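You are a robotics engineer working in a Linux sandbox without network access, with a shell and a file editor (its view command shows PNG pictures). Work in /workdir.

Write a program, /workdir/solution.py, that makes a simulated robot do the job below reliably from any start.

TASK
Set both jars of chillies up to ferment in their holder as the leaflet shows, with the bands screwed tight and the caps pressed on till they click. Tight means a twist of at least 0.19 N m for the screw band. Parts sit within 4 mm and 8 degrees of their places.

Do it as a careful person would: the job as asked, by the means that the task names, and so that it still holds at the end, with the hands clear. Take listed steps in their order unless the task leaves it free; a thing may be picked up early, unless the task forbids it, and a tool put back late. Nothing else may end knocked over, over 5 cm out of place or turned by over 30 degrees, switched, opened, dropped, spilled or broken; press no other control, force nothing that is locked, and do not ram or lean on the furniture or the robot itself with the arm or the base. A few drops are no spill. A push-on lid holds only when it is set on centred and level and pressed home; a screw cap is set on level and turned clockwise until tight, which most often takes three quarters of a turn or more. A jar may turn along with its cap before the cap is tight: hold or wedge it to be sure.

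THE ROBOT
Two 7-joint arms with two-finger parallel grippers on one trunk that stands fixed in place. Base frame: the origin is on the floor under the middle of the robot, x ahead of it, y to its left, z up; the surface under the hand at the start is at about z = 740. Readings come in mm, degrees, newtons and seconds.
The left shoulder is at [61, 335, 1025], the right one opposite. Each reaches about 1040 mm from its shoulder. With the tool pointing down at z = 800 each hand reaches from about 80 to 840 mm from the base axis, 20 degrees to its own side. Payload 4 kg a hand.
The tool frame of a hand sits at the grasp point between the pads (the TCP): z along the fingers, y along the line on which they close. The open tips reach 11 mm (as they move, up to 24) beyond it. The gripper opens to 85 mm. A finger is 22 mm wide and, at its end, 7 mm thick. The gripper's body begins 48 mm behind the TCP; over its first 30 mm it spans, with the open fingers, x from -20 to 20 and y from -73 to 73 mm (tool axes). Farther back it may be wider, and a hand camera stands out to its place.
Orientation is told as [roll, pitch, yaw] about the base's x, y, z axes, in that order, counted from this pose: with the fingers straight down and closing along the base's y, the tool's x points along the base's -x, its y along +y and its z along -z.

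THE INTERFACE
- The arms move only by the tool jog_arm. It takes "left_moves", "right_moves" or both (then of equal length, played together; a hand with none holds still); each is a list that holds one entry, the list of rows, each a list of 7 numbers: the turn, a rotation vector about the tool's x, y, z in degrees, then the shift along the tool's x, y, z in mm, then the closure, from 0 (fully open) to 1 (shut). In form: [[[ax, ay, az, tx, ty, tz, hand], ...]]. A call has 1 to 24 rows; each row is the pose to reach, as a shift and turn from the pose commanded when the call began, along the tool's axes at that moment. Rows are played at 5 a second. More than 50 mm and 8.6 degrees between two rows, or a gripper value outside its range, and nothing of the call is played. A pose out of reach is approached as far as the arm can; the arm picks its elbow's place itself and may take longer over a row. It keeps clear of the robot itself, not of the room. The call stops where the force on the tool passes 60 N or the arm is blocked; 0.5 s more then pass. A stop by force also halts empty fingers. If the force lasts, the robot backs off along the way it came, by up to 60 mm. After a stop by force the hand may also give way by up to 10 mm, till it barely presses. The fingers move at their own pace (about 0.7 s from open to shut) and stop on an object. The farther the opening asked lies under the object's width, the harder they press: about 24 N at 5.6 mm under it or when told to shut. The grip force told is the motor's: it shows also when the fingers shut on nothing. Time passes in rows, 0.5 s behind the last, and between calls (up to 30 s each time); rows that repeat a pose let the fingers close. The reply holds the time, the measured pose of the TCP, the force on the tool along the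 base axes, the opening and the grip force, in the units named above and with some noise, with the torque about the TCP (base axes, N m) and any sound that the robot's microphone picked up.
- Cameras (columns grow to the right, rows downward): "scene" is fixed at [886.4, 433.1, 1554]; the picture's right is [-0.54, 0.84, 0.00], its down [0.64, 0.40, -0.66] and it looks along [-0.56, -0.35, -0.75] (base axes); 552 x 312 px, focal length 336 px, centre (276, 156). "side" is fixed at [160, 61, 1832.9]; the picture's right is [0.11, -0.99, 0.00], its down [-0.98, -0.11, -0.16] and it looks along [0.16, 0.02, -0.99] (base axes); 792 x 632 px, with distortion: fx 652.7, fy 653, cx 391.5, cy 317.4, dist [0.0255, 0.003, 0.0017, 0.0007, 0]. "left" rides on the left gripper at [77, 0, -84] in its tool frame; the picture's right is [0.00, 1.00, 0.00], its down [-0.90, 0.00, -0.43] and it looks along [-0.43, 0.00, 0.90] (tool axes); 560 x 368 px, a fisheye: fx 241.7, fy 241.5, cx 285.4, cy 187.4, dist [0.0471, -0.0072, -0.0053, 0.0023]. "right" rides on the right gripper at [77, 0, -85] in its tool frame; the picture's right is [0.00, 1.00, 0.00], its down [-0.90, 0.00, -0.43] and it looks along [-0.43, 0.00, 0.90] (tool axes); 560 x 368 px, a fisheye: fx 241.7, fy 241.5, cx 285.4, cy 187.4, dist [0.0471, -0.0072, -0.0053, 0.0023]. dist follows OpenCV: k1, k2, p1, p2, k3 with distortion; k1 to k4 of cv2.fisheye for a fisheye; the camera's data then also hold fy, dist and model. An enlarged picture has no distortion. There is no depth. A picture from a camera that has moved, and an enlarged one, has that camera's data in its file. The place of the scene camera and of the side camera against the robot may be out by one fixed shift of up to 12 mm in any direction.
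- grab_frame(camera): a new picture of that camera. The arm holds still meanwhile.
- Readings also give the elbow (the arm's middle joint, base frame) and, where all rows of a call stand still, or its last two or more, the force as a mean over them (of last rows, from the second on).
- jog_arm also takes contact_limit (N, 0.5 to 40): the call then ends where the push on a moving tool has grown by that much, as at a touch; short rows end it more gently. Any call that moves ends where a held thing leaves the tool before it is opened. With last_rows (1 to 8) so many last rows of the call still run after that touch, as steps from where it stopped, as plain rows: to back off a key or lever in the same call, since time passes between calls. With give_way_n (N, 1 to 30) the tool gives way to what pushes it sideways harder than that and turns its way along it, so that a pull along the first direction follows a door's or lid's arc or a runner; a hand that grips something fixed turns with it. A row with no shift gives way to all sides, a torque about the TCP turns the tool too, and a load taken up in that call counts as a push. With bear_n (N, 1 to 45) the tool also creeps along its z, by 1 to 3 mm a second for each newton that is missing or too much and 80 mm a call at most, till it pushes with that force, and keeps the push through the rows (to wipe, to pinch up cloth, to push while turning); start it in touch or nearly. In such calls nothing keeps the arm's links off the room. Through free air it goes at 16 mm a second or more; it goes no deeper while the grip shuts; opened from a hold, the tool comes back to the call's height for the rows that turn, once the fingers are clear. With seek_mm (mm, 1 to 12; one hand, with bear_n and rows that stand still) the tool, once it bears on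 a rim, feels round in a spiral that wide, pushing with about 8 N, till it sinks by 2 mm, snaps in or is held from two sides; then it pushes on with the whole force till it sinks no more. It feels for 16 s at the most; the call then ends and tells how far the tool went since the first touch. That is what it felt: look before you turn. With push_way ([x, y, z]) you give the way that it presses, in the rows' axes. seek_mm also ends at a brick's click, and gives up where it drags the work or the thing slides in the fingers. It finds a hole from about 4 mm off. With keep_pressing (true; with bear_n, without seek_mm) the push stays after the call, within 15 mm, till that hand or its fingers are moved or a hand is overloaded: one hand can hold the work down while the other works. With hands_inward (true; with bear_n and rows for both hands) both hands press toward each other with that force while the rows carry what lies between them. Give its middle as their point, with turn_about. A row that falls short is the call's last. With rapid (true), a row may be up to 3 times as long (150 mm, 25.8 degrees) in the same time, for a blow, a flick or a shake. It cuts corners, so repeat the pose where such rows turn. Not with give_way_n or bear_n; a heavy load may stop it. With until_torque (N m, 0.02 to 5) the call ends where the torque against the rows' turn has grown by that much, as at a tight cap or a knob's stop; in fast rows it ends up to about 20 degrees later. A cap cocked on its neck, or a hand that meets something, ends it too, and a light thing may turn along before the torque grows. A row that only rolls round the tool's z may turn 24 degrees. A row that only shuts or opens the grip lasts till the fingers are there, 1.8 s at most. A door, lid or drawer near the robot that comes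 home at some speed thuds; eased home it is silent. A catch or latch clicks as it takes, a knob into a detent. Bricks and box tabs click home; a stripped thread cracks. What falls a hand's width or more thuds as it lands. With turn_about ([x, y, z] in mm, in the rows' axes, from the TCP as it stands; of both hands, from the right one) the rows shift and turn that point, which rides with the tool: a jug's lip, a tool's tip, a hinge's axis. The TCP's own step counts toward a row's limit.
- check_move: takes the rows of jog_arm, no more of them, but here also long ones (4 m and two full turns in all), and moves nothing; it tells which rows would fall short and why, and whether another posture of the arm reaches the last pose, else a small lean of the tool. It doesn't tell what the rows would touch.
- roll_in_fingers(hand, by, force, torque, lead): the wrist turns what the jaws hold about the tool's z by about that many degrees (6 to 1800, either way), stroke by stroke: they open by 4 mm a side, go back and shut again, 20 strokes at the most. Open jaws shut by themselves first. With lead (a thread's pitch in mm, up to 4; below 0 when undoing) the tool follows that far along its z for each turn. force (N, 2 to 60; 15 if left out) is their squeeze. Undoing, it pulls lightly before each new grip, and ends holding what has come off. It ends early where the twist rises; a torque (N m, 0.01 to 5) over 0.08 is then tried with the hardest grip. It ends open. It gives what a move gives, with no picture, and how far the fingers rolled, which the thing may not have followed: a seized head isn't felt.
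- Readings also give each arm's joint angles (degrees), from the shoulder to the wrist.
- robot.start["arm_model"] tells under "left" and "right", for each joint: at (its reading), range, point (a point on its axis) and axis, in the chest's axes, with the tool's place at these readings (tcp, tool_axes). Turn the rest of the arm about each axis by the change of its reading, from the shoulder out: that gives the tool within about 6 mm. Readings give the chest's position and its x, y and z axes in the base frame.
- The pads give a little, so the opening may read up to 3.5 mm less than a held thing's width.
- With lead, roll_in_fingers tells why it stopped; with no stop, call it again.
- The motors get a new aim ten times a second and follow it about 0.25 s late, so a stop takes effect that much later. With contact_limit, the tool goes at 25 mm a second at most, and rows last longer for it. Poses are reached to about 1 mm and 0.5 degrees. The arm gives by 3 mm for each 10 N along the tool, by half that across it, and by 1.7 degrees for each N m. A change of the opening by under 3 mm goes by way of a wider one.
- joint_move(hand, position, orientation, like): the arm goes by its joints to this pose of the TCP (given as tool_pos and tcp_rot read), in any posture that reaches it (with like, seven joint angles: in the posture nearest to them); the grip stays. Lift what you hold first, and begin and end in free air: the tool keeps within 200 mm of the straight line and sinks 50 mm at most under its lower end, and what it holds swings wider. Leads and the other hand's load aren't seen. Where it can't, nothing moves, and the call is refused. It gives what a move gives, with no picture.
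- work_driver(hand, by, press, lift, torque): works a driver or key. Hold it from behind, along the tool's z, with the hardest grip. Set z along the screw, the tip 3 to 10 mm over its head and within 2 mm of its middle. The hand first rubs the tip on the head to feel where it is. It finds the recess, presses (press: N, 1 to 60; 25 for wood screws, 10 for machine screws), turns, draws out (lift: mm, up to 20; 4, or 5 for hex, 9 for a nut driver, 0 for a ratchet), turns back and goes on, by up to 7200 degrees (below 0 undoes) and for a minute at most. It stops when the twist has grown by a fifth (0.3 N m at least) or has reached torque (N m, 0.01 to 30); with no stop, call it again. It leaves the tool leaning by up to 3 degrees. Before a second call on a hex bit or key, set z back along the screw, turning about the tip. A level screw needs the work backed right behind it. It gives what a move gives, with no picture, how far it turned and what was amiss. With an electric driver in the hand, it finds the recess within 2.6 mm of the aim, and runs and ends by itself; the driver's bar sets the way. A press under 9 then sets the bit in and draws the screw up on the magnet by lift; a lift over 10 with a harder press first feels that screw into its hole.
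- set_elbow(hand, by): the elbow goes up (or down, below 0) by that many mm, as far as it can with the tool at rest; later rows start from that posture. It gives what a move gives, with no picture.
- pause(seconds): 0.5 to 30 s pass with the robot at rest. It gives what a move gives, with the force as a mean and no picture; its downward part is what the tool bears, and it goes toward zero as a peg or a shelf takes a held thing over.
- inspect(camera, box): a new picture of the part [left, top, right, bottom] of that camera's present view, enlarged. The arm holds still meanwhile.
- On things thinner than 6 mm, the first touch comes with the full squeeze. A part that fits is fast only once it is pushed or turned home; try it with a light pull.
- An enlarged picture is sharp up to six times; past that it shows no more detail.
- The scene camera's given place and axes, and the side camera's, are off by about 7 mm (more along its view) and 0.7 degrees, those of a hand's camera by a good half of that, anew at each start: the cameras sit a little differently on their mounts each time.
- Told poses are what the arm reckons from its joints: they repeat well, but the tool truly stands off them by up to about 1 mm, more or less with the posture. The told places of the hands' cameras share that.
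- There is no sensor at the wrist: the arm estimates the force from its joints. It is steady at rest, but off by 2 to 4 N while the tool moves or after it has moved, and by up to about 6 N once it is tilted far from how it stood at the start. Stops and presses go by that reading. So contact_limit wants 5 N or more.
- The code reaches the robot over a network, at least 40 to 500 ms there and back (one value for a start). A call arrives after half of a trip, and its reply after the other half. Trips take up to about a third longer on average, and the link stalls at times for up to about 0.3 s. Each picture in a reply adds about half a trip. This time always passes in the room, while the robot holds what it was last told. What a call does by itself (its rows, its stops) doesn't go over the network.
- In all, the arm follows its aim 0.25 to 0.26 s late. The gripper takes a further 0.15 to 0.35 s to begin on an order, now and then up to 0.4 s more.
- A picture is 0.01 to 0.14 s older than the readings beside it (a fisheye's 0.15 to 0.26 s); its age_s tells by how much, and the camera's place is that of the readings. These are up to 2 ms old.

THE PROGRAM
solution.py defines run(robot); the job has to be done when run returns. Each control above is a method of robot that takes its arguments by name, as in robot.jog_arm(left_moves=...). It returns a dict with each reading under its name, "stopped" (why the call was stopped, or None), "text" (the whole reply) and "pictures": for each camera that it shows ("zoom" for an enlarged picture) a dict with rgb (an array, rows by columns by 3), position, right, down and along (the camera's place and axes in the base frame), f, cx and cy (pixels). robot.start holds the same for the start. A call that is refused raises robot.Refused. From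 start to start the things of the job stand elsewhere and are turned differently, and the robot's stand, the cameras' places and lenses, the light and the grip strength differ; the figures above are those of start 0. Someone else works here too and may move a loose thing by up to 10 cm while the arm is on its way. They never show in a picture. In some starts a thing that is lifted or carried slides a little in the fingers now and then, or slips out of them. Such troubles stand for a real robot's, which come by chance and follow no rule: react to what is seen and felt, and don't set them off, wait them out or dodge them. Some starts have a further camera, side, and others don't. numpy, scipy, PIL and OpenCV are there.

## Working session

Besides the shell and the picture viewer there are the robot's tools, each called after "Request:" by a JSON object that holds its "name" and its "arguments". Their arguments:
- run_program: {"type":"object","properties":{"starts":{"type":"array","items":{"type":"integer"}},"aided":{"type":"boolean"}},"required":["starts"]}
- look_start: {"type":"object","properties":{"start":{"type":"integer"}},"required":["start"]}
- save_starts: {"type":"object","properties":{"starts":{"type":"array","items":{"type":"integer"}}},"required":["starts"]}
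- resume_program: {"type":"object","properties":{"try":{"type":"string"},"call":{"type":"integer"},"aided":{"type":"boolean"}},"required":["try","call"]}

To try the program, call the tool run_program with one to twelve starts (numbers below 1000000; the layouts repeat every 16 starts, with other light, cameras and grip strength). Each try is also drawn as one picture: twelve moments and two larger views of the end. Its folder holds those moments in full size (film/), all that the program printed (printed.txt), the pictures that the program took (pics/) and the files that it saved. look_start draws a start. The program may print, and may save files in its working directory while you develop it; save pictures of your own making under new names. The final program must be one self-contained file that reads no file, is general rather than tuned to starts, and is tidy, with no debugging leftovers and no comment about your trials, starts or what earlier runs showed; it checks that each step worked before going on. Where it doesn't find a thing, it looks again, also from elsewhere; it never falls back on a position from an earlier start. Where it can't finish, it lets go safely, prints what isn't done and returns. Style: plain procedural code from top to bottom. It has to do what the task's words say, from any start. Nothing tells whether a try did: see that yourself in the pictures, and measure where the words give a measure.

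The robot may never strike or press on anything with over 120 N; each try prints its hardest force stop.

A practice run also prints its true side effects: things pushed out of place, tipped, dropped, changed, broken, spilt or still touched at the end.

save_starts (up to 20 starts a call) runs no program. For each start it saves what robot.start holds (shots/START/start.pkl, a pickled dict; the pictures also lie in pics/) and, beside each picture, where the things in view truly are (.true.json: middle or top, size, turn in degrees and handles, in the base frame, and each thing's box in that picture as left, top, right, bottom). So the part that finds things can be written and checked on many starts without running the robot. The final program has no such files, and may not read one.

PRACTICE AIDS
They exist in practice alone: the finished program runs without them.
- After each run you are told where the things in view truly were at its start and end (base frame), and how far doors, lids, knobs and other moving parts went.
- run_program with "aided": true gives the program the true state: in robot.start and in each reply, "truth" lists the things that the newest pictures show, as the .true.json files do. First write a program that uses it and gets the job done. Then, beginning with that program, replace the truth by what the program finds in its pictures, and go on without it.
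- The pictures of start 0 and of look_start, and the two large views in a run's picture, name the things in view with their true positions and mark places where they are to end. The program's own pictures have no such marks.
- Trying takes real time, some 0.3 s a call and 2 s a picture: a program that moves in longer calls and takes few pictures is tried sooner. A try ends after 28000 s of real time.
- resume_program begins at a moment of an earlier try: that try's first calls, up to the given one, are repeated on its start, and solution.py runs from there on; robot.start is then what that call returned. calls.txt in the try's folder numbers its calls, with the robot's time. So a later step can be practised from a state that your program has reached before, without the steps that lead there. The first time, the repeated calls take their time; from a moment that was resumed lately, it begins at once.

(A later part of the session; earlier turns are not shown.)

```bash
cd /workdir && cat dev/a_head.py && cat dev/c_arm.py
```

```text
"""Sets two jars of chillies up to ferment, as the leaflet shows.

All lengths are mm and all angles degrees, in the robot's base frame. Every part is a body of
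revolution: its pose is the centre of its foot (pos) and the direction from foot to top (axis).
"""
import cv2
import numpy as np
from scipy.optimize import least_squares
from scipy.spatial import cKDTree
from scipy.spatial.transform import Rotation

UP = np.array([0.0, 0.0, 1.0])
TABLE_Z, BOARD_Z, HOLDER_Z, POCKET_FLOOR_Z = 740.0, 750.0, 780.0, 762.0
HOLDER_HALF, POCKET_OFFSET, POCKET_RADIUS = (45.0, 105.0), 55.0, 30.0
GOOD_SCORE, SURE_SCORE = .42, .6

# Colours as ranges of log(R/G), log(B/G) and brightness in a white-balanced picture.
COLOURS = {
    'blue': ((-.32, -.13), (.15, .35), (.15, 9)),
    'pale': ((-.11, .08), (-.14, .13), (.42, 9)),
    'black': ((-.16, .10), (-.10, .20), (0, .40)),
    'gold': ((-.10, .16), (-.70, -.28), (.25, 9)),
    'yellow': ((.03, .30), (-9, -.48), (.25, 9)),
    'orange': ((.36, .90), (-9, -.14), (.35, 9)),
    'red': ((.35, 9), (-.45, .25), (.10, 9)),
    'green': ((-9, -.13), (-9, .05), (.08, 9)),
}

# profile: the outer contour (r, z); rings: circular edges (r, z); walls: cylinder sides (r, z0, z1);
# solids: what hides edges (r0, r1, z0, z1); skin: (colour, r, z); spot: the telling face (colour, r0, r1, z);
# grip: the width there and the fingertips' height; seat: the height of its foot over the pocket's floor.
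JAR = dict(profile=[(27, 0), (29.1, 3), (29.1, 80), (24.5, 100)], walls=[], solids=[(0, 29.1, 0, 70)],
           rings=[(29.2, 30), (29.2, 46), (25.5, 70), (21.5, 100)], colour_inside=[1, -1, 1, 1],
           grip=(58, 45), seat=0)
SHAPES = {
    'red jar': dict(JAR, tint='red tint', skin=[('red', 29.2, 38), ('red', 12, 70)], spot=('red', 0, 17, 78)),
    'green jar': dict(JAR, tint='green tint', skin=[('green', 29.2, 38), ('green', 12, 70)], spot=('green', 0, 17, 78)),
    'weight': dict(profile=[(19.1, 0), (20.5, 1.4), (20.5, 9), (7, 9), (7, 26)], walls=[(7, 9, 25)],
                   rings=[(20.5, 9), (20.5, 1.4), (6, 26), (7, 9)], solids=[(0, 20.5, 1.4, 9), (0, 7, 9, 25)],
                   skin=[('pale', 17, 9), ('pale', 3, 26)], spot=('pale', 0, 18, 9), grip=(14, 16), seat=70),
    'lid': dict(profile=[(21, 0), (24.4, 6), (24.4, 9), (10, 9), (10, 24)], walls=[(10, 9, 24)],
                rings=[(24.4, 9), (24.4, 6), (10, 24), (10, 9)], solids=[(0, 24.4, 6, 9), (0, 10, 9, 24)],
                skin=[('pale', 20, 9), ('black', 6, 24)], spot=('black', 0, 9, 18), grip=(20, 12), seat=94),
    'grommet': dict(profile=[(10, 9), (10, 24)], walls=[(10, 9, 24)], rings=[(10, 24), (10, 9)],
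                    solids=[(0, 10, 9, 24)], skin=[('black', 7, 24)]),
    'band': dict(profile=[(28.3, 0), (27.9, 16)], walls=[],
                 rings=[(27.85, 16), (19.8, 16), (28.3, 0)], solids=[(19.8, 27.9, 0, 16)],
                 skin=[('gold', 22.5, 16), ('gold', 25.5, 16)], spot=('gold', 21, 27, 16), grip=(56, 3), seat=96),
    'cup': dict(profile=[(4.7, 0), (4.7, 12), (16, 17), (16, 66)], walls=[(16, 17, 66), (4.7, 0, 12)],
                rings=[(15.9, 66), (14, 66), (4.05, 61), (16, 17)], solids=[(14, 16, 17, 66), (0, 16, 13, 17)],
                skin=[('pale', 15, 66), ('pale', 2, 61), ('pale', 4.7, 6)], spot=('ridge', 13.5, 16.5, 66),
                grip=(32, 44), seat=103),
    'bell': dict(profile=[(10.9, 0), (10.9, 36)], walls=[(10.9, 2, 33)],
                 rings=[(9.6, 36), (10.9, 1)], solids=[(0, 10.9, 1, 33), (0, 9.6, 0, 36)],
                 skin=[('yellow', 6, 36), ('yellow', 10.9, 26)], spot=('yellow', 0, 9, 28), grip=(22, 24), seat=130),
    'cap': dict(profile=[(19.5, 0), (19, 12)], walls=[],
                rings=[(18.95, 12), (19.5, 0)], solids=[(0, 19, 0, 12)],
                skin=[('orange', 8, 12), ('orange', 16, 12)], spot=('orange', 0, 17, 12), grip=(39, 3), seat=160),
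}
ON_EACH_JAR = ['weight', 'lid', 'band', 'cup', 'bell', 'cap']


class Mishap(Exception):
    """A step did not go as meant."""


# ---------------------------------------------------------------- geometry

def turn(vector):
    return Rotation.from_rotvec(vector, degrees=True).as_matrix()


def unit(v):
    return v / np.maximum(np.linalg.norm(v, axis=-1, keepdims=True), 1e-12)


def heading(angle):
    return np.array([np.cos(np.radians(angle)), np.sin(np.radians(angle)), 0.0])


def bearing(v):
    return np.degrees(np.arctan2(v[1], v[0]))


def angle_between(a, b):
    return np.degrees(np.arctan2(np.linalg.norm(np.cross(a, b)), np.dot(a, b)))


def lean_to(axis):
    """The rotation vector that tips the vertical onto this axis."""
    return unit(np.cross(UP, axis)) * angle_between(UP, axis)


def circle(r, z, n):
    """Points on a circle about the z axis, and their tangents."""
    a = (np.arange(n) + .5) * 2 * np.pi / n
    return np.c_[r * np.cos(a), r * np.sin(a), np.full(n, z)], np.c_[-np.sin(a), np.cos(a), np.zeros(n)]


def height(kind):
    return SHAPES[kind]['profile'][-1][1]


def radius(kind):
    return max(r for r, _ in SHAPES[kind]['profile'])


def middle(part):
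    return part['pos'] + part['axis'] * height(part['kind']) / 2


def top(part):
    return part['pos'] + part['axis'] * height(part['kind'])


def tilt(part):
    return angle_between(UP, part['axis'])


def surface(part):
    """Points all over the outside of a part."""
    profile = np.array(SHAPES[part['kind']]['profile'], float)
    rings = np.vstack([np.linspace(a, b, int(np.linalg.norm(b - a) / 7) + 2) for a, b in zip(profile, profile[1:])])
    return np.vstack([circle(r, z, 24)[0] for r, z in rings]) @ turn(lean_to(part['axis'])).T + part['pos']



# ---------------------------------------------------------------- the arms
# A hand's pose is (x, y, z, yaw, lean): fingers down, turned by yaw, then tipped by the rotation vector lean.

DOWN = np.diag([-1.0, 1.0, -1.0])
WRIST_LENGTH, WRIST_REACH, YAW_RANGE = 309.5, 715.0, 158.0
CAMERA_SIDE, CAMERA_BACK = 77.0, 84.5


def pose_of(pos, yaw, lean=(0, 0, 0)):
    return np.r_[pos, yaw, lean].astype(float)


def frame_of(pose):
    return turn(pose[4:]) @ turn(pose[3] * UP) @ DOWN


def shifted(pose, shift):
    return np.r_[pose[:3] + shift, pose[3:]]


def pose_from(pos, frame, near_yaw):
    lean = lean_to(-frame[:, 2])
    yaw = bearing((turn(lean).T @ frame @ DOWN)[:, 0])
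    return pose_of(pos, yaw + 360 * round((near_yaw - yaw) / 360), lean)


def easy_yaw(arm, pos):
    """The yaw at which the last joint is in the middle of its range."""
    return bearing(pos - arm['shoulder']) - 180


def possible_yaw(arm, pos, yaw):
    easy = easy_yaw(arm, pos)
    return easy + np.clip((yaw - easy + 180) % 360 - 180, -YAW_RANGE, YAW_RANGE)


def wrist_offset(arm, pose):
    return pose[:3] - WRIST_LENGTH * frame_of(pose)[:, 2] - arm['shoulder']


def within_reach(arm, pose):
    """The pose, drawn towards the shoulder on its level as far as the arm's length needs."""
    offset = wrist_offset(arm, pose)
    excess = np.hypot(*offset[:2]) - np.sqrt(WRIST_REACH ** 2 - offset[2] ** 2)
    return shifted(pose, -max(excess, 0) * heading(bearing(offset)))


def fingertip(width):
    """How far the fingertips reach beyond the TCP at this opening."""
    return np.sqrt(55 ** 2 - (width / 2 - 7) ** 2) - 31.1


def note(arm, reply):
    side = arm['side']
    frame = Rotation.from_euler('xyz', reply[side + '_tcp_rot'], degrees=True).as_matrix() @ DOWN
    arm.update(pose=pose_from(reply[side + '_tool_pos'], frame, arm['goal'][3]), width=reply[side + '_gripper_width'])


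def new_arm(robot, side):
    start, camera = robot.start, robot.start['pictures'][side]
    pos = np.array(start[side + '_tool_pos'], float)
    arm = dict(robot=robot, side=side, sign=1 if side == 'left' else -1, camera=camera, opening=85, held=None,
               mount=np.zeros(6), white=np.full(3, 200.0), parked=False)
    arm['shoulder'] = np.array([61.0, 335.0 * arm['sign'], 1025.0])
    last_joint = start[side + '_joint angles'][6] * np.sign(start['arm_model'][side]['axis'][6][2])
    arm['goal'] = pose_of(pos, easy_yaw(arm, pos) + last_joint)
    note(arm, start)
    frame = frame_of(arm['pose'])
    arm.update(goal=arm['pose'], eye=(camera['position'] - pos) @ frame,
               view=np.array([camera['right'], camera['down'], camera['along']]) @ frame)
    return arm


def path(start, waypoints, step=45, swing=8.3):
    """Poses through the waypoints in even steps, pausing for one step at each corner."""
    poses = []
    for end in waypoints:
        change = end - start
        n = max(np.linalg.norm(change[:3]) / step, (abs(change[3]) + np.linalg.norm(change[4:])) / swing)
        if n > 1e-3:
            poses += poses[-1:] + list(np.linspace(start, end, int(np.ceil(n)) + 1)[1:])
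        start = end
    return poses or [start]


def rows_for(arm, poses):
    frame = frame_of(arm['goal'])
    rows = [[*Rotation.from_matrix(frame.T @ frame_of(pose)).as_rotvec(degrees=True),
             *((pose - arm['goal'])[:3] @ frame), 1 - arm['opening'] / 85] for pose in poses]
    return {arm['side'] + '_moves': [np.array(rows).tolist()]}


def reachable(arm, waypoints):
    poses = path(arm['goal'], waypoints)
    poses = [poses[int(i)] for i in np.linspace(0, len(poses) - 1, min(24, len(poses)))]
    return 'every row is in reach' in arm['robot'].check_move(**rows_for(arm, poses))['text']


def move(arm, *waypoints, step=45, swing=8.3, hold=0, **options):
    """Goes through the waypoints and returns the last reply. Options are those of jog_arm."""
    poses = path(arm['goal'], waypoints, step, swing)
    poses += poses[-1:] * hold
    arm['parked'] = False
    while poses:
        batch, poses, before = poses[:24], poses[24:], arm['goal']
        reply = arm['robot'].jog_arm(**rows_for(arm, batch), **options)
        arm['goal'] = batch[-1]
        note(arm, reply)
        error, stopped = arm['pose'] - arm['goal'], reply['stopped'] or ''
        if stopped or 'bear_n' in options or np.linalg.norm(error[:3]) > 3:
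            arm['goal'] = arm['pose']
        elif np.linalg.norm((arm['goal'] - before)[:3]) > 20 and not poses:
            arm['goal'] = arm['goal'] + .3 * error
        if arm['held'] and arm['width'] < SHAPES[arm['held']['kind']]['grip'][0] - 7:
            kind, arm['held'] = arm['held']['kind'], None
            raise Mishap(f'the {kind} slipped out of the fingers')
        if 'left the tool' in stopped:
            return move(arm, *waypoints, step=step, swing=swing, hold=hold, **options)
        if stopped and not options:
            raise Mishap(f"the {arm['side']} arm was stopped")
        if stopped:
            break
        if poses and arm['goal'] is arm['pose'] and np.linalg.norm((poses[0] - arm['goal'])[:3]) > 49:
            raise Mishap(f"the {arm['side']} arm fell short")
    return reply


def set_fingers(arm, opening):
    arm['opening'] = min(opening, 85)
    move(arm, hold=1)


def carried(arm, pose=None):
    """The held part in the base frame, with the hand as it stands or at the given pose."""
    pose, held = arm['pose'] if pose is None else pose, arm['held']
    return dict(held, pos=pose[:3] + frame_of(pose) @ held['pos'], axis=frame_of(pose) @ held['axis'])


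def in_hand(arm, part):
    frame = frame_of(arm['pose'])
    return dict(part, pos=(part['pos'] - arm['pose'][:3]) @ frame, axis=part['axis'] @ frame)


def hide(pic, points):
    cv2.fillConvexPoly(pic['clear'], cv2.convexHull(project(pic, points).astype(np.int32)), 0)


def snapshot(arm, point, half):
    """An enlarged picture from the hand of what lies within half (mm) of the point, with the fingers masked."""
    camera, pos, frame = arm['camera'], arm['pose'][:3], frame_of(arm['pose'])
    ray = arm['view'] @ ((point - pos) @ frame - arm['eye'])
    centre = [camera['cx'], camera['cy']] + unit(ray[:2]) * camera['f'] * np.radians(angle_between(UP, ray)) * 1.01
    span, size = camera['f'] * np.arctan(half / np.linalg.norm(ray)), np.array(camera['rgb'].shape[1::-1])
    centre = np.clip(centre, 20, size - 20)
    box = np.r_[np.maximum(centre - span, 0), np.minimum(centre + span, size)].astype(int).tolist()
    raw = arm['robot'].inspect(camera=arm['side'], box=box)['pictures']['zoom']
    pic = remounted(prepare(raw, arm['white']), arm['mount'])
    inner, tip = arm['width'] / 2 - 1, fingertip(arm['width'])
    for side in (-1, 1):
        for half_width, thickness, end in ((12, 16, tip + 1), (20, 40, tip - 30)):
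            corners = [[x, side * y, z] for x in (-half_width, half_width) for y in (inner, inner + thickness)
                       for z in (end, -60)]
            hide(pic, corners @ frame.T + pos)
    return pic


def view_pose(arm, point, yaw, distance, slant):
    """A pose from which the camera sees the point at this distance, so many degrees off the vertical."""
    yaw, slant = possible_yaw(arm, point, yaw), np.radians(slant)
    shift = (CAMERA_SIDE - distance * np.sin(slant)) * heading(yaw) + (distance * np.cos(slant) - CAMERA_BACK) * UP
    return within_reach(arm, pose_of(point + shift, yaw))


# ---------------------------------------------------------------- keeping clear

def obstacles(world, but=None):
    """Points (x, y, z, wanted clearance) on everything that stands around, but for one part."""
    parts = [part for part in world['loose'] if not (but and overlap(part, but))]
    parts += [part for stack in world['stacks'] for part in stack['parts']]
    holder = on_holder(world['holder'], plan_grid((0, 0), HOLDER_HALF, 5).reshape(-1, 3))
    return np.vstack([world['fixtures'], with_margin(holder, 5)] + [with_margin(surface(part), 7) for part in parts])


def room(cloud, pose, opening, width, load=None):
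    """The hand's least distance from the points, as a share of the clearance that each wants.

    The fingers sweep from the opening to the width; load holds the points of a held part in the tool frame.
    """
    x, y, z = ((cloud[:, :3] - pose[:3]) @ frame_of(pose)).T
    y, tip, outer = np.abs(y), fingertip(width), opening / 2
    blocks = [(np.abs(x) - 11, width / 2 - y, y - outer - 7, z - tip),
              (np.abs(x) - 9, width / 2 - y, y - outer - 13, z - tip + 7),
              (np.abs(x) - 16, y - outer - 24, z - tip + 36),
              (np.abs(x) - 20, y - 73, z + 45),
              (np.hypot(x, y) - 48, z + 72),
              (np.abs(x - 60) - 42, y - 28, z + 66)]
    if load is not None:
        blocks.append((load[:, 0].min() - x, x - load[:, 0].max(), y - load[:, 1].max(), z - load[:, 2].max()))
    return (np.min([np.max(block, 0) for block in blocks], 0) / cloud[:, 3]).min()


def route(arm, world, pose):
    """Waypoints up, across and down to the pose, on the lowest level where hand and load are clear."""
    start, cloud = arm['goal'], obstacles(world) + [0, 0, 0, 12]
    load = surface(arm['held']) if arm['held'] else None
    width = arm['width'] if arm['held'] else max(arm['width'], arm['opening'])
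    for z in max(start[2], pose[2]) + np.arange(0, 260, 13):
        a, b = (within_reach(arm, shifted(end, (z - end[2]) * UP)) for end in (start, pose))
        if z > 1080 or all(room(cloud, between, width, 0, load) > 1 for between in path(a, [b], 20, 12)):
            break
    return [a, b, pose]


def travel(arm, world, pose):
    move(arm, *route(arm, world, pose), step=35 if arm['held'] else 45, hold=2)
    if np.linalg.norm((arm['pose'] - pose)[:3]) > 8:
        raise Mishap(f"the {arm['side']} arm fell short")


def park(arm):
    if not arm['parked']:
        place, goal = np.array([300, 480 * arm['sign'], 1080]), arm['goal']
        easy = easy_yaw(arm, place)
        move(arm, within_reach(arm, shifted(goal, max(1040 - goal[2], 0) * UP)),
             pose_of(place, np.clip(goal[3], easy - 120, easy + 120)))
        arm['parked'] = True


def make_way(arms, arm):
    for other in arms:
        if other is not arm:
            park(other)
```

```bash
cd /workdir && cat dev/b_vis.py
```

```text
# ---------------------------------------------------------------- pictures

def remounted(pic, mount):
    """The picture with its camera shifted and turned by the mounting error."""
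    return {**pic, 'eye': pic['eye'] + mount[:3] @ pic['axes'], 'axes': turn(mount[3:6]) @ pic['axes']}


def prepare(raw, white):
    """A white-balanced picture with its pinhole camera."""
    u, _, vt = np.linalg.svd(np.array([raw['right'], raw['down'], raw['along']]))
    image = cv2.GaussianBlur((raw['rgb'] / white).astype(np.float32), (0, 0), .8)
    smooth = cv2.GaussianBlur(image, (0, 0), .8) + .03
    tones = np.log(smooth[..., 0] / smooth[..., 1]), np.log(smooth[..., 2] / smooth[..., 1]), smooth.max(2) - .03
    return dict(image=image, tones=tones, eye=np.array(raw['position'], float), axes=u @ vt, f=raw['f'],
                centre=np.array([raw['cx'], raw['cy']]) - .5, clear=np.ones(image.shape[:2], np.float32), layers={})


def project(pic, points):
    c = (points - pic['eye']) @ pic['axes'].T
    return c[..., :2] / np.maximum(c[..., 2:], 1) * pic['f'] + pic['centre']


def sample(image, uv, border=cv2.BORDER_CONSTANT):
    uv = uv.astype(np.float32)
    return cv2.remap(image, uv[..., 0], uv[..., 1], cv2.INTER_LINEAR, borderMode=border)


def layer(pic, name):
    """How much each pixel shows a colour, a thin bright line, or a jar's tint."""
    if name not in pic['layers']:
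        red, blue, _ = pic['tones']
        if name == 'ridge':
            size = 2 * int(3 * pic['f'] / (pic['eye'][2] - HOLDER_Z)) + 1
            value = np.minimum(6 * cv2.morphologyEx(pic['image'].min(2), cv2.MORPH_TOPHAT, np.ones((size, size))), 1)
        elif name == 'red tint':
            value = np.clip(red - .3, 0, .5)
        elif name == 'green tint':
            value = np.clip(-red - .5 * np.maximum(blue, -.4) - .15, 0, .4)
        else:
            value = np.all([(t > low) & (t < high) for t, (low, high) in zip(pic['tones'], COLOURS[name])], 0)
        pic['layers'][name] = value.astype(np.float32)
    return pic['layers'][name]


def plan_grid(centre, half, step):
    x, y = np.meshgrid(*[c + np.arange(-h, h + 1, step) for c, h in zip(centre[:2], half)])
    return np.dstack([x, y, np.zeros_like(x)])


def from_above(pic, image, grid, z):
    """The image laid onto the level plane z."""
    return sample(image * pic['clear'], project(pic, grid + z * UP))


def across(pic, points, tangents):
    """Where outline points lie in the picture, with the directions along and across the outline."""
    uv = project(pic, points)
    along = unit(project(pic, points + .1 * tangents) - uv)
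    return uv, along, along[:, ::-1] * [1, -1]


def contrast(difference, sense):
    return np.linalg.norm(difference, axis=2) if sense is None else np.maximum(difference * sense[:, None], 0)


def find_edges(pic, points, tangents, image, sense, reach):
    """The best edge within reach (pixels) of each outline point: place, normal and weight."""
    uv, along, normal = across(pic, points, tangents)
    step = .5 if reach < 6 else 1.0
    s = np.arange(-reach - 1, reach + 1.01, step)
    line = uv[:, None] + s[:, None] * normal[:, None]
    profile = sum(sample(image, line + a * along[:, None], cv2.BORDER_REPLICATE) for a in (-1.5, 0, 1.5)) / 3
    g = 100 * contrast(profile[:, 2:] - profile[:, :-2], sense) / step
    s = s[1:-1]
    peak = g * (g >= np.roll(g, 1, 1)) * (g >= np.roll(g, -1, 1))
    k = 1 + np.argmax((np.sqrt(peak) * np.exp(-.7 * (s / reach) ** 2))[:, 1:-1], axis=1)
    i = np.arange(len(k))
    before, crest, after = g[i, k - 1], g[i, k], g[i, k + 1]
    shift = s[k] + step * np.clip(.5 * (before - after) / np.minimum(before - 2 * crest + after, -1e-6), -1, 1)
    weight = np.clip((peak[i, k] - 1) / 4, 0, 1) * (sample(pic['clear'], uv[None])[0] > .99)
    return uv + shift[:, None] * normal, normal, weight


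# ---------------------------------------------------------------- fitting the parts

def in_sight(shape, points, eye):
    """Which points of a part its own body does not hide; all in the part's frame."""
    ray = points[:, None] + unit(eye - points)[:, None] * np.r_[np.arange(.8, 6, .6), np.arange(6, 70, 2)][:, None]
    r, z = np.hypot(ray[..., 0], ray[..., 1]), ray[..., 2]
    hidden = [((r > r0 + .1 * np.sign(r0 - .01)) & (r < r1 - .1) & (z > z0 + .1) & (z < z1 - .1)).any(1)
              for r0, r1, z0, z1 in shape['solids']]
    return ~np.any(hidden, 0)


def outline(pic, part):
    """The part's visible edges (points, tangents), the image that shows them, and their sense in it."""
    shape, frame = SHAPES[part['kind']], turn(lean_to(part['axis']))
    eye = (pic['eye'] - part['pos']) @ frame
    curves = [circle(r, z, max(16, int(2.4 * r))) for r, z in shape['rings']]
    distance = np.hypot(*eye[:2])
    for r, z0, z1 in shape['walls']:
        if distance > 1.05 * r:
            z = np.linspace(z0, z1, int((z1 - z0) / 2.6) + 2)[1:-1, None]
            for side in (-1, 1):
                way = bearing(eye) + side * np.degrees(np.arccos(r / distance))
                curves.append((r * heading(way) + z * UP, UP + 0 * z))
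    points, tangents = np.vstack([c[0] for c in curves]), np.vstack([c[1] for c in curves])
    keep, image, sense = in_sight(shape, points, eye), pic['image'], None
    if 'tint' in shape:
        # A jar shows its label from the front, and its chillies in full colour only through the mouth.
        r_chillies, r_mouth = (np.hypot(*(eye + (points - eye) * ((z - eye[2]) / (points[:, 2:] - eye[2])))[:, :2].T)
                               for z in (70, 100))
        facing = (unit(points[:, :2]) * unit(eye - points)[:, :2]).sum(1) > .06
        keep &= np.where(points[:, 2] < 50, facing, (r_chillies < 25.6) & (r_mouth < 21.6))
        image, sense = layer(pic, shape['tint']), np.repeat(shape['colour_inside'], [len(c[0]) for c in curves])[keep]
    return points[keep] @ frame.T + part['pos'], tangents[keep] @ frame.T, image, sense


def pixels_per_mm(pic, part):
    return pic['f'] / np.linalg.norm(pic['eye'] - middle(part))


def match(pic, part, reach):
    """The part's outline points and the edges found within reach (mm) of them."""
    curve, pixels = outline(pic, part), max(1.5, np.round(reach * pixels_per_mm(pic, part)))
    return curve[0], pixels, *find_edges(pic, *curve, pixels)


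def slide(pic, part, span):
    """The part shifted on the level, by up to span, to where its outline meets the most contrast."""
    points, tangents, image, sense = outline(pic, part)
    shifts = plan_grid((0, 0), (span, span), 1.5).reshape(-1, 3)
    uv = project(pic, points[:, None] + shifts)
    step = across(pic, points, tangents)[2][:, None] * 1.2 * pixels_per_mm(pic, part)
    votes = contrast(sample(image, uv + step, cv2.BORDER_REPLICATE) - sample(image, uv - step, cv2.BORDER_REPLICATE), sense)
    return dict(part, pos=part['pos'] + shifts[np.argmax((np.minimum(votes, .15) * sample(pic['clear'], uv)).sum(0))])


def rate(pic, part):
    """From 0 to 1: how well the picture shows the part's edges and colours at this pose."""
    shape, frame = SHAPES[part['kind']], turn(lean_to(part['axis']))
    points, reach, edges, _, weight = match(pic, part, .5)
    uv = project(pic, points)
    shown = sample(pic['clear'], uv[None])[0] > .99
    if shown.mean() < .5:
        return 0.0
    on_edge = np.sqrt(weight) * (np.linalg.norm(edges - uv, axis=1) < .75 * reach)
    colours = []
    for colour, r, z in shape['skin']:
        points = circle(r, z, 32)[0]
        uv = project(pic, points @ frame.T + part['pos'])[None]
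        keep = in_sight(shape, points, (pic['eye'] - part['pos']) @ frame) & (sample(pic['clear'], uv)[0] > .99)
        if keep.sum() > 4:
            colours.append(sample(layer(pic, colour), uv)[0, keep].mean())
    return float(on_edge[shown].mean() * min(1, 1.25 * np.mean(colours or [0])))


def fit(pics, part, reach=3.0, slack=(30, 10, 20)):
    """Moves a part onto its edges in the pictures; slack is how far it may go sideways, up and in tilt."""
    first, part = part, dict(part)
    stiffness = np.square(3 / np.array([slack[0], slack[0], slack[1]] + [np.radians(slack[2])] * 3))
    for near in [r for r in (8, 5.5, 4, 3, 2, 1.3, .8, .5, .4) if r <= reach]:
        rows, gaps, weights, scales = [], [], [], []
        for pic in pics:
            points, pixels, edges, normal, weight = match(pic, part, near)
            c = (points - pic['eye']) @ pic['axes'].T
            pull = np.c_[normal, -(normal * c[:, :2]).sum(1) / c[:, 2]] * (pic['f'] / c[:, 2:]) @ pic['axes']
            rows.append(np.c_[pull, np.cross(points - part['pos'], pull)])
            gaps.append(((edges - project(pic, points)) * normal).sum(1))
            weights.append(weight)
            scales.append(np.full(len(weight), max(.7, pixels / 3)))
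        rows, gaps, weights, scales = (np.concatenate(a) for a in (rows, gaps, weights, scales))
        strayed = np.r_[part['pos'] - first['pos'], np.cross(first['axis'], part['axis'])]
        x = np.zeros(6)
        for _ in range(5):
            w = weights / (1 + ((rows @ x - gaps) / scales) ** 2) / scales ** 2
            x = np.linalg.solve(rows.T @ (w[:, None] * rows) + np.diag(stiffness), rows.T @ (w * gaps) - stiffness * strayed)
        part.update(pos=part['pos'] + x[:3], axis=turn(np.degrees(x[3:])) @ part['axis'])
    part['score'] = np.mean([rate(pic, part) for pic in pics])
    return part


def spots(pic, face, grid, allowed):
    """Places, best first, where the picture shows this face of a part."""
    colour, r0, r1, z = face
    step = grid[0, 1, 0] - grid[0, 0, 0]
    r = np.hypot(*np.mgrid[-20:21, -20:21]) * step
    inside, around = (r >= r0) & (r <= r1), (r > r1 + 3) & (r < r1 + 8) | (r < r0 - 3)
    plane = from_above(pic, layer(pic, colour), grid, BOARD_Z - 3 + z)
    response = cv2.filter2D(plane, -1, inside / inside.sum() - around / around.sum())
    peaks = np.argwhere(allowed & (response > .2) & (response == cv2.dilate(response, np.ones((15, 15)))))
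    peaks = sorted(peaks, key=lambda p: -response[tuple(p)])[:6]
    return [grid[tuple(p)] + (BOARD_Z - 3 + z) * UP for p in peaks]


def ground(board, points):
    """The height of the board or the table under these points."""
    return np.where((points[..., :2] @ board[:, :2].T < board[:, 2]).all(-1), BOARD_Z, TABLE_Z)


def hover_gap(board, part):
    """How far the part floats above the ground; negative if it sinks in."""
    points = surface(part)
    return (points[:, 2] - ground(board, points)).min()


def settled(board, part, eye):
    """The part moved along the line of sight until it rests on the ground."""
    ray = middle(part) - eye
    return dict(part, pos=part['pos'] - ray * hover_gap(board, part) / ray[2])


def rest_axes(board, kind, spot):
    """The ways a part may rest here: upright, tipped off the edge of the board, or lying."""
    if kind in ('bell', 'cup'):
        return [UP] + [heading(way) for way in range(0, 180 if kind == 'bell' else 360, 30)]
    outside = board[:, :2] @ spot[:2] - board[:, 2]
    edges = [np.r_[edge[:2], 0] for edge, d in zip(board, outside) if -15 < d < radius(kind) + 15]
    ways = edges + ([unit(sum(edges))] if len(edges) > 1 else [])
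    tilts = (11, 17) if 'jar' in kind else (13, 21, 29)
    return [UP] + [unit(UP + way * np.tan(np.radians(t))) for way in ways for t in tilts]


def best_pose(pic, board, kind, spot, axes):
    """The best fit of a part seen at the spot, starting from each of these axes."""
    best = dict(score=-1)
    for axis in axes:
        seen = SHAPES[kind]['spot'][3] if axis[2] else height(kind) / 2
        part = settled(board, dict(kind=kind, pos=spot - seen * axis, axis=axis), pic['eye'])
        part = settled(board, slide(pic, part, 12), pic['eye'])
        part = fit([pic], part, 3, (30, 3, 3 if axis is UP else 8))
        part['score'] -= min(.15, .025 * max(0, abs(hover_gap(board, part)) - 2)) + .03 * (axis is not UP)
        best = max(best, part, key=lambda p: p['score'])
        if best['score'] > .9 and axis is UP and kind == 'bell':
            break
    return best


def open_ground(world, grid):
    """Where loose parts can be: on or beside the board, but not on the holder or the leaflet."""
    board, leaflet = world['board'], world['leaflet']
    allowed = ((grid[..., :2] @ board[:, :2].T - board[:, 2]).max(-1) < 150) & off_holder(world['holder'], grid, 0)
    if leaflet:
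        depth, across_it = grid @ heading(leaflet['way']), grid @ heading(leaflet['way'] + 90)
        allowed &= (depth < leaflet['foot']) | (across_it < leaflet['ends'][0]) | (across_it > leaflet['ends'][1])
    return allowed


def detect(pic, world, kind, grid, lying=False):
    """All parts of this kind that the picture shows on the ground; cups are sought standing or lying."""
    found = []
    for spot in spots(pic, ('pale', 0, 13, 16) if lying else SHAPES[kind]['spot'], grid, open_ground(world, grid)):
        axes = rest_axes(world['board'], kind, spot)
        if kind == 'cup':
            axes = axes[1:] if lying else axes[:1]
        found.append(best_pose(pic, world['board'], kind, spot, axes))
    return [part for part in found if part['score'] > (GOOD_SCORE if 'jar' in kind else SURE_SCORE)]


def overlap(a, b):
    return np.linalg.norm((middle(a) - middle(b))[:2]) < max(.7 * (radius(a['kind']) + radius(b['kind'])), 21)


def strongest(candidates):
    """The best-rated parts that do not overlap, best first."""
    kept = []
    for part in sorted(candidates, key=lambda p: -p['score']):
        if not any(overlap(part, p) for p in kept):
            kept.append(part)
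    return kept


# ---------------------------------------------------------------- holder, board and leaflet

def disc(size):
    return cv2.getStructuringElement(cv2.MORPH_ELLIPSE, (size, size))


def regions(mask, grid):
    """The contours (x, y) of a mask's regions, largest first."""
    contours = cv2.findContours(mask.astype(np.uint8), cv2.RETR_EXTERNAL, cv2.CHAIN_APPROX_NONE)[0]
    return [grid[c[:, 0, 1], c[:, 0, 0], :2].astype(np.float32) for c in sorted(contours, key=cv2.contourArea)[::-1]]


def spot_holder(pic):
    """A rough (x, y, yaw) of the holder, a white block of known size; None if it does not show."""
    grid = plan_grid(pic['eye'], (450, 450), 3)
    plane = from_above(pic, pic['image'].min(2), grid, HOLDER_Z)
    best, least = None, 45
    for level in np.percentile(plane[plane > 0], range(40, 96, 5)):
        for contour in regions(cv2.morphologyEx(np.uint8(plane > level), cv2.MORPH_OPEN, np.ones((9, 9))), grid):
            (x, y), (a, b), angle = cv2.minAreaRect(contour)
            misfit = abs(min(a, b) - 2 * HOLDER_HALF[0]) + abs(max(a, b) - 2 * HOLDER_HALF[1])
            misfit += 100 * (1 - cv2.contourArea(contour) / max(a * b, 1))
            if misfit < least:
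                best, least = np.array([x, y, (angle + (90 if a > b else 0) + 90) % 180 - 90]), misfit
    return best


def on_holder(holder, points):
    """Points given from the middle of the holder's top, in the base frame."""
    return np.asarray(points, float) @ turn(holder[2] * UP).T + [holder[0], holder[1], HOLDER_Z]


def off_holder(holder, points, margin):
    return (np.abs((points - on_holder(holder, [0, 0, 0])) @ turn(holder[2] * UP))[..., :2] - HOLDER_HALF).max(-1) > margin


def fit_holder(pics, holder, reach, mount_free=False):
    """Fits the holder's (x, y, yaw) to edges within reach (pixels), and if asked the camera's mounting error."""
    along, curves = np.linspace(-.93, .93, 30)[:, None], []
    for side in (-1, 1):
        rim, tangents = circle(POCKET_RADIUS, 0, 48)
        curves.append((rim + [0, side * POCKET_OFFSET, 0], tangents))
        for out, way, (a, b) in ((0, 90, HOLDER_HALF), (90, 0, HOLDER_HALF[::-1])):
            curves.append((side * a * heading(out) + along * b * heading(way), heading(way) + 0 * along))
    points, tangents = np.vstack([c[0] for c in curves]), np.vstack([c[1] for c in curves])
    stiffness = np.r_[2, 2, 2, 20, 20, 20] * (1 if mount_free else 1e3)
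    x = np.r_[np.zeros(6), holder]
    for near in [r for r in (24, 16, 10, 6, 3, 2) if r <= reach]:
        found = [find_edges(remounted(pic, x), on_holder(x[6:], points), tangents @ turn(x[8] * UP).T,
                            pic['image'], None, near) for pic in pics]

        def gaps(x):
            return np.concatenate([((project(remounted(pic, x), on_holder(x[6:], points)) - edges) * normal).sum(1)
                                   for pic, (edges, normal, _) in zip(pics, found)])

        def cost(x):
            r = weights * gaps(x) / scale
            return np.r_[np.sign(r) * scale * np.sqrt(np.log1p(r * r)), x[:6] * stiffness]

        weights, scale = np.concatenate([f[2] for f in found]), max(1, near / 3)
        x = least_squares(cost, x).x
    return x[:6], x[6:], np.mean((np.abs(gaps(x)) < 1.5) & (weights > .3))


def shared_view(pics, colour, grid):
    """Where every picture that covers a place of the board's level shows this colour."""
    seen = np.array([from_above(pic, 1.0, grid, BOARD_Z - 1) > .99 for pic in pics])
    shows = np.array([from_above(pic, layer(pic, colour), grid, BOARD_Z - 1) > .5 for pic in pics])
    return seen.any(0) & (shows | ~seen).all(0), (shows & seen).any(0)


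def find_board(pics, grid):
    """The blue board's four edges, each as its outward normal (x, y) and its offset."""
    blue = cv2.morphologyEx(np.uint8(shared_view(pics, 'blue', grid)[1]), cv2.MORPH_OPEN, disc(7))
    contour = regions(cv2.morphologyEx(blue, cv2.MORPH_CLOSE, disc(7)), grid)[0]
    corners, edges = cv2.boxPoints(cv2.minAreaRect(contour)), []
    for a, b in zip(corners, np.roll(corners, 1, 0)):
        normal = unit((a + b) / 2 - corners.mean(0))
        dx, dy, x, y = cv2.fitLine(contour[(a - contour) @ normal < 15], cv2.DIST_L1, 0, .01, .01)[:, 0]
        normal = np.array([dy, -dx]) * np.sign(np.dot([dy, -dx], normal))
        edges.append([*normal, normal @ [x, y] + 1])
    return np.array(edges, float)


def find_leaflet(pics, grid, holder):
    """The standing leaflet's foot: the way it faces from the holder, its offset that way, and its two ends."""
    pale = shared_view(pics, 'pale', grid)[0] & (grid[..., 0] > holder[0] + HOLDER_HALF[0] + 20)
    pale = cv2.morphologyEx(cv2.morphologyEx(np.uint8(pale), cv2.MORPH_OPEN, disc(5)), cv2.MORPH_CLOSE, disc(9))
    sheets = [contour for contour in regions(pale, grid) if cv2.contourArea(contour) > 8000]
    if not sheets:
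        return None
    contour = min(sheets, key=lambda c: np.linalg.norm(c - holder[:2], axis=1).min())
    depths = {way: contour @ heading(way)[:2] for way in range(-45, 46)}
    lines = [(way, depths[way].min() + d) for way in depths for d in range(2, 60, 2)]
    way, foot = max(lines, key=lambda line: (np.abs(depths[line[0]] - line[1]) < 3).sum())
    along = contour[np.abs(depths[way] - foot) < 6] @ heading(way + 90)[:2]
    return dict(way=way, foot=foot - 2, ends=(along.min() - 15, along.max() + 15))


def find_fixtures(pics, grid, world):
    """Points (x, y, z, wanted clearance) on the low white things around, and on the leaflet."""
    front, leaflet = world['board'][np.argmin(world['board'][:, 0])], world['leaflet']
    pale = shared_view(pics, 'pale', grid)[0] & open_ground(world, grid) & off_holder(world['holder'], grid, 14)
    pale &= grid[..., :2] @ front[:2] < front[2]
    for part in world['loose']:
        pale &= cKDTree(surface(part)[:, :2]).query(grid[..., :2], distance_upper_bound=12)[0] > 12
    pale = cv2.morphologyEx(np.uint8(pale), cv2.MORPH_OPEN, disc(5))
    fixtures = [with_margin(grid[::2, ::2][pale[::2, ::2] > 0] + (BOARD_Z + 17) * UP, 5)]
    if leaflet:
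        s, z = (a.reshape(-1, 1) for a in np.mgrid[leaflet['ends'][0]:leaflet['ends'][1] + 5:10, 0:271:10])
        wall = s * heading(leaflet['way'] + 90) + (leaflet['foot'] + .33 * z) * heading(leaflet['way'])
        fixtures.append(with_margin(wall + (TABLE_Z + z) * UP, 16))
    return np.vstack(fixtures)


def with_margin(points, margin):
    return np.c_[points, np.full(len(points), margin)]


def red_side(pic, holder):
    """From -1 to 1: whether the labels on the holder's front put the red jar on the right or the left."""
    y, z = np.meshgrid(np.arange(35, 76, 2), np.arange(-20, -9, 2))
    votes = 0
    for side in (-1, 1):
        uv = project(pic, on_holder(holder, np.dstack([0 * y - HOLDER_HALF[0], side * y, z])))
        votes += side * (sample(layer(pic, 'red'), uv) - sample(layer(pic, 'green'), uv)).mean() / 2
    return votes
```

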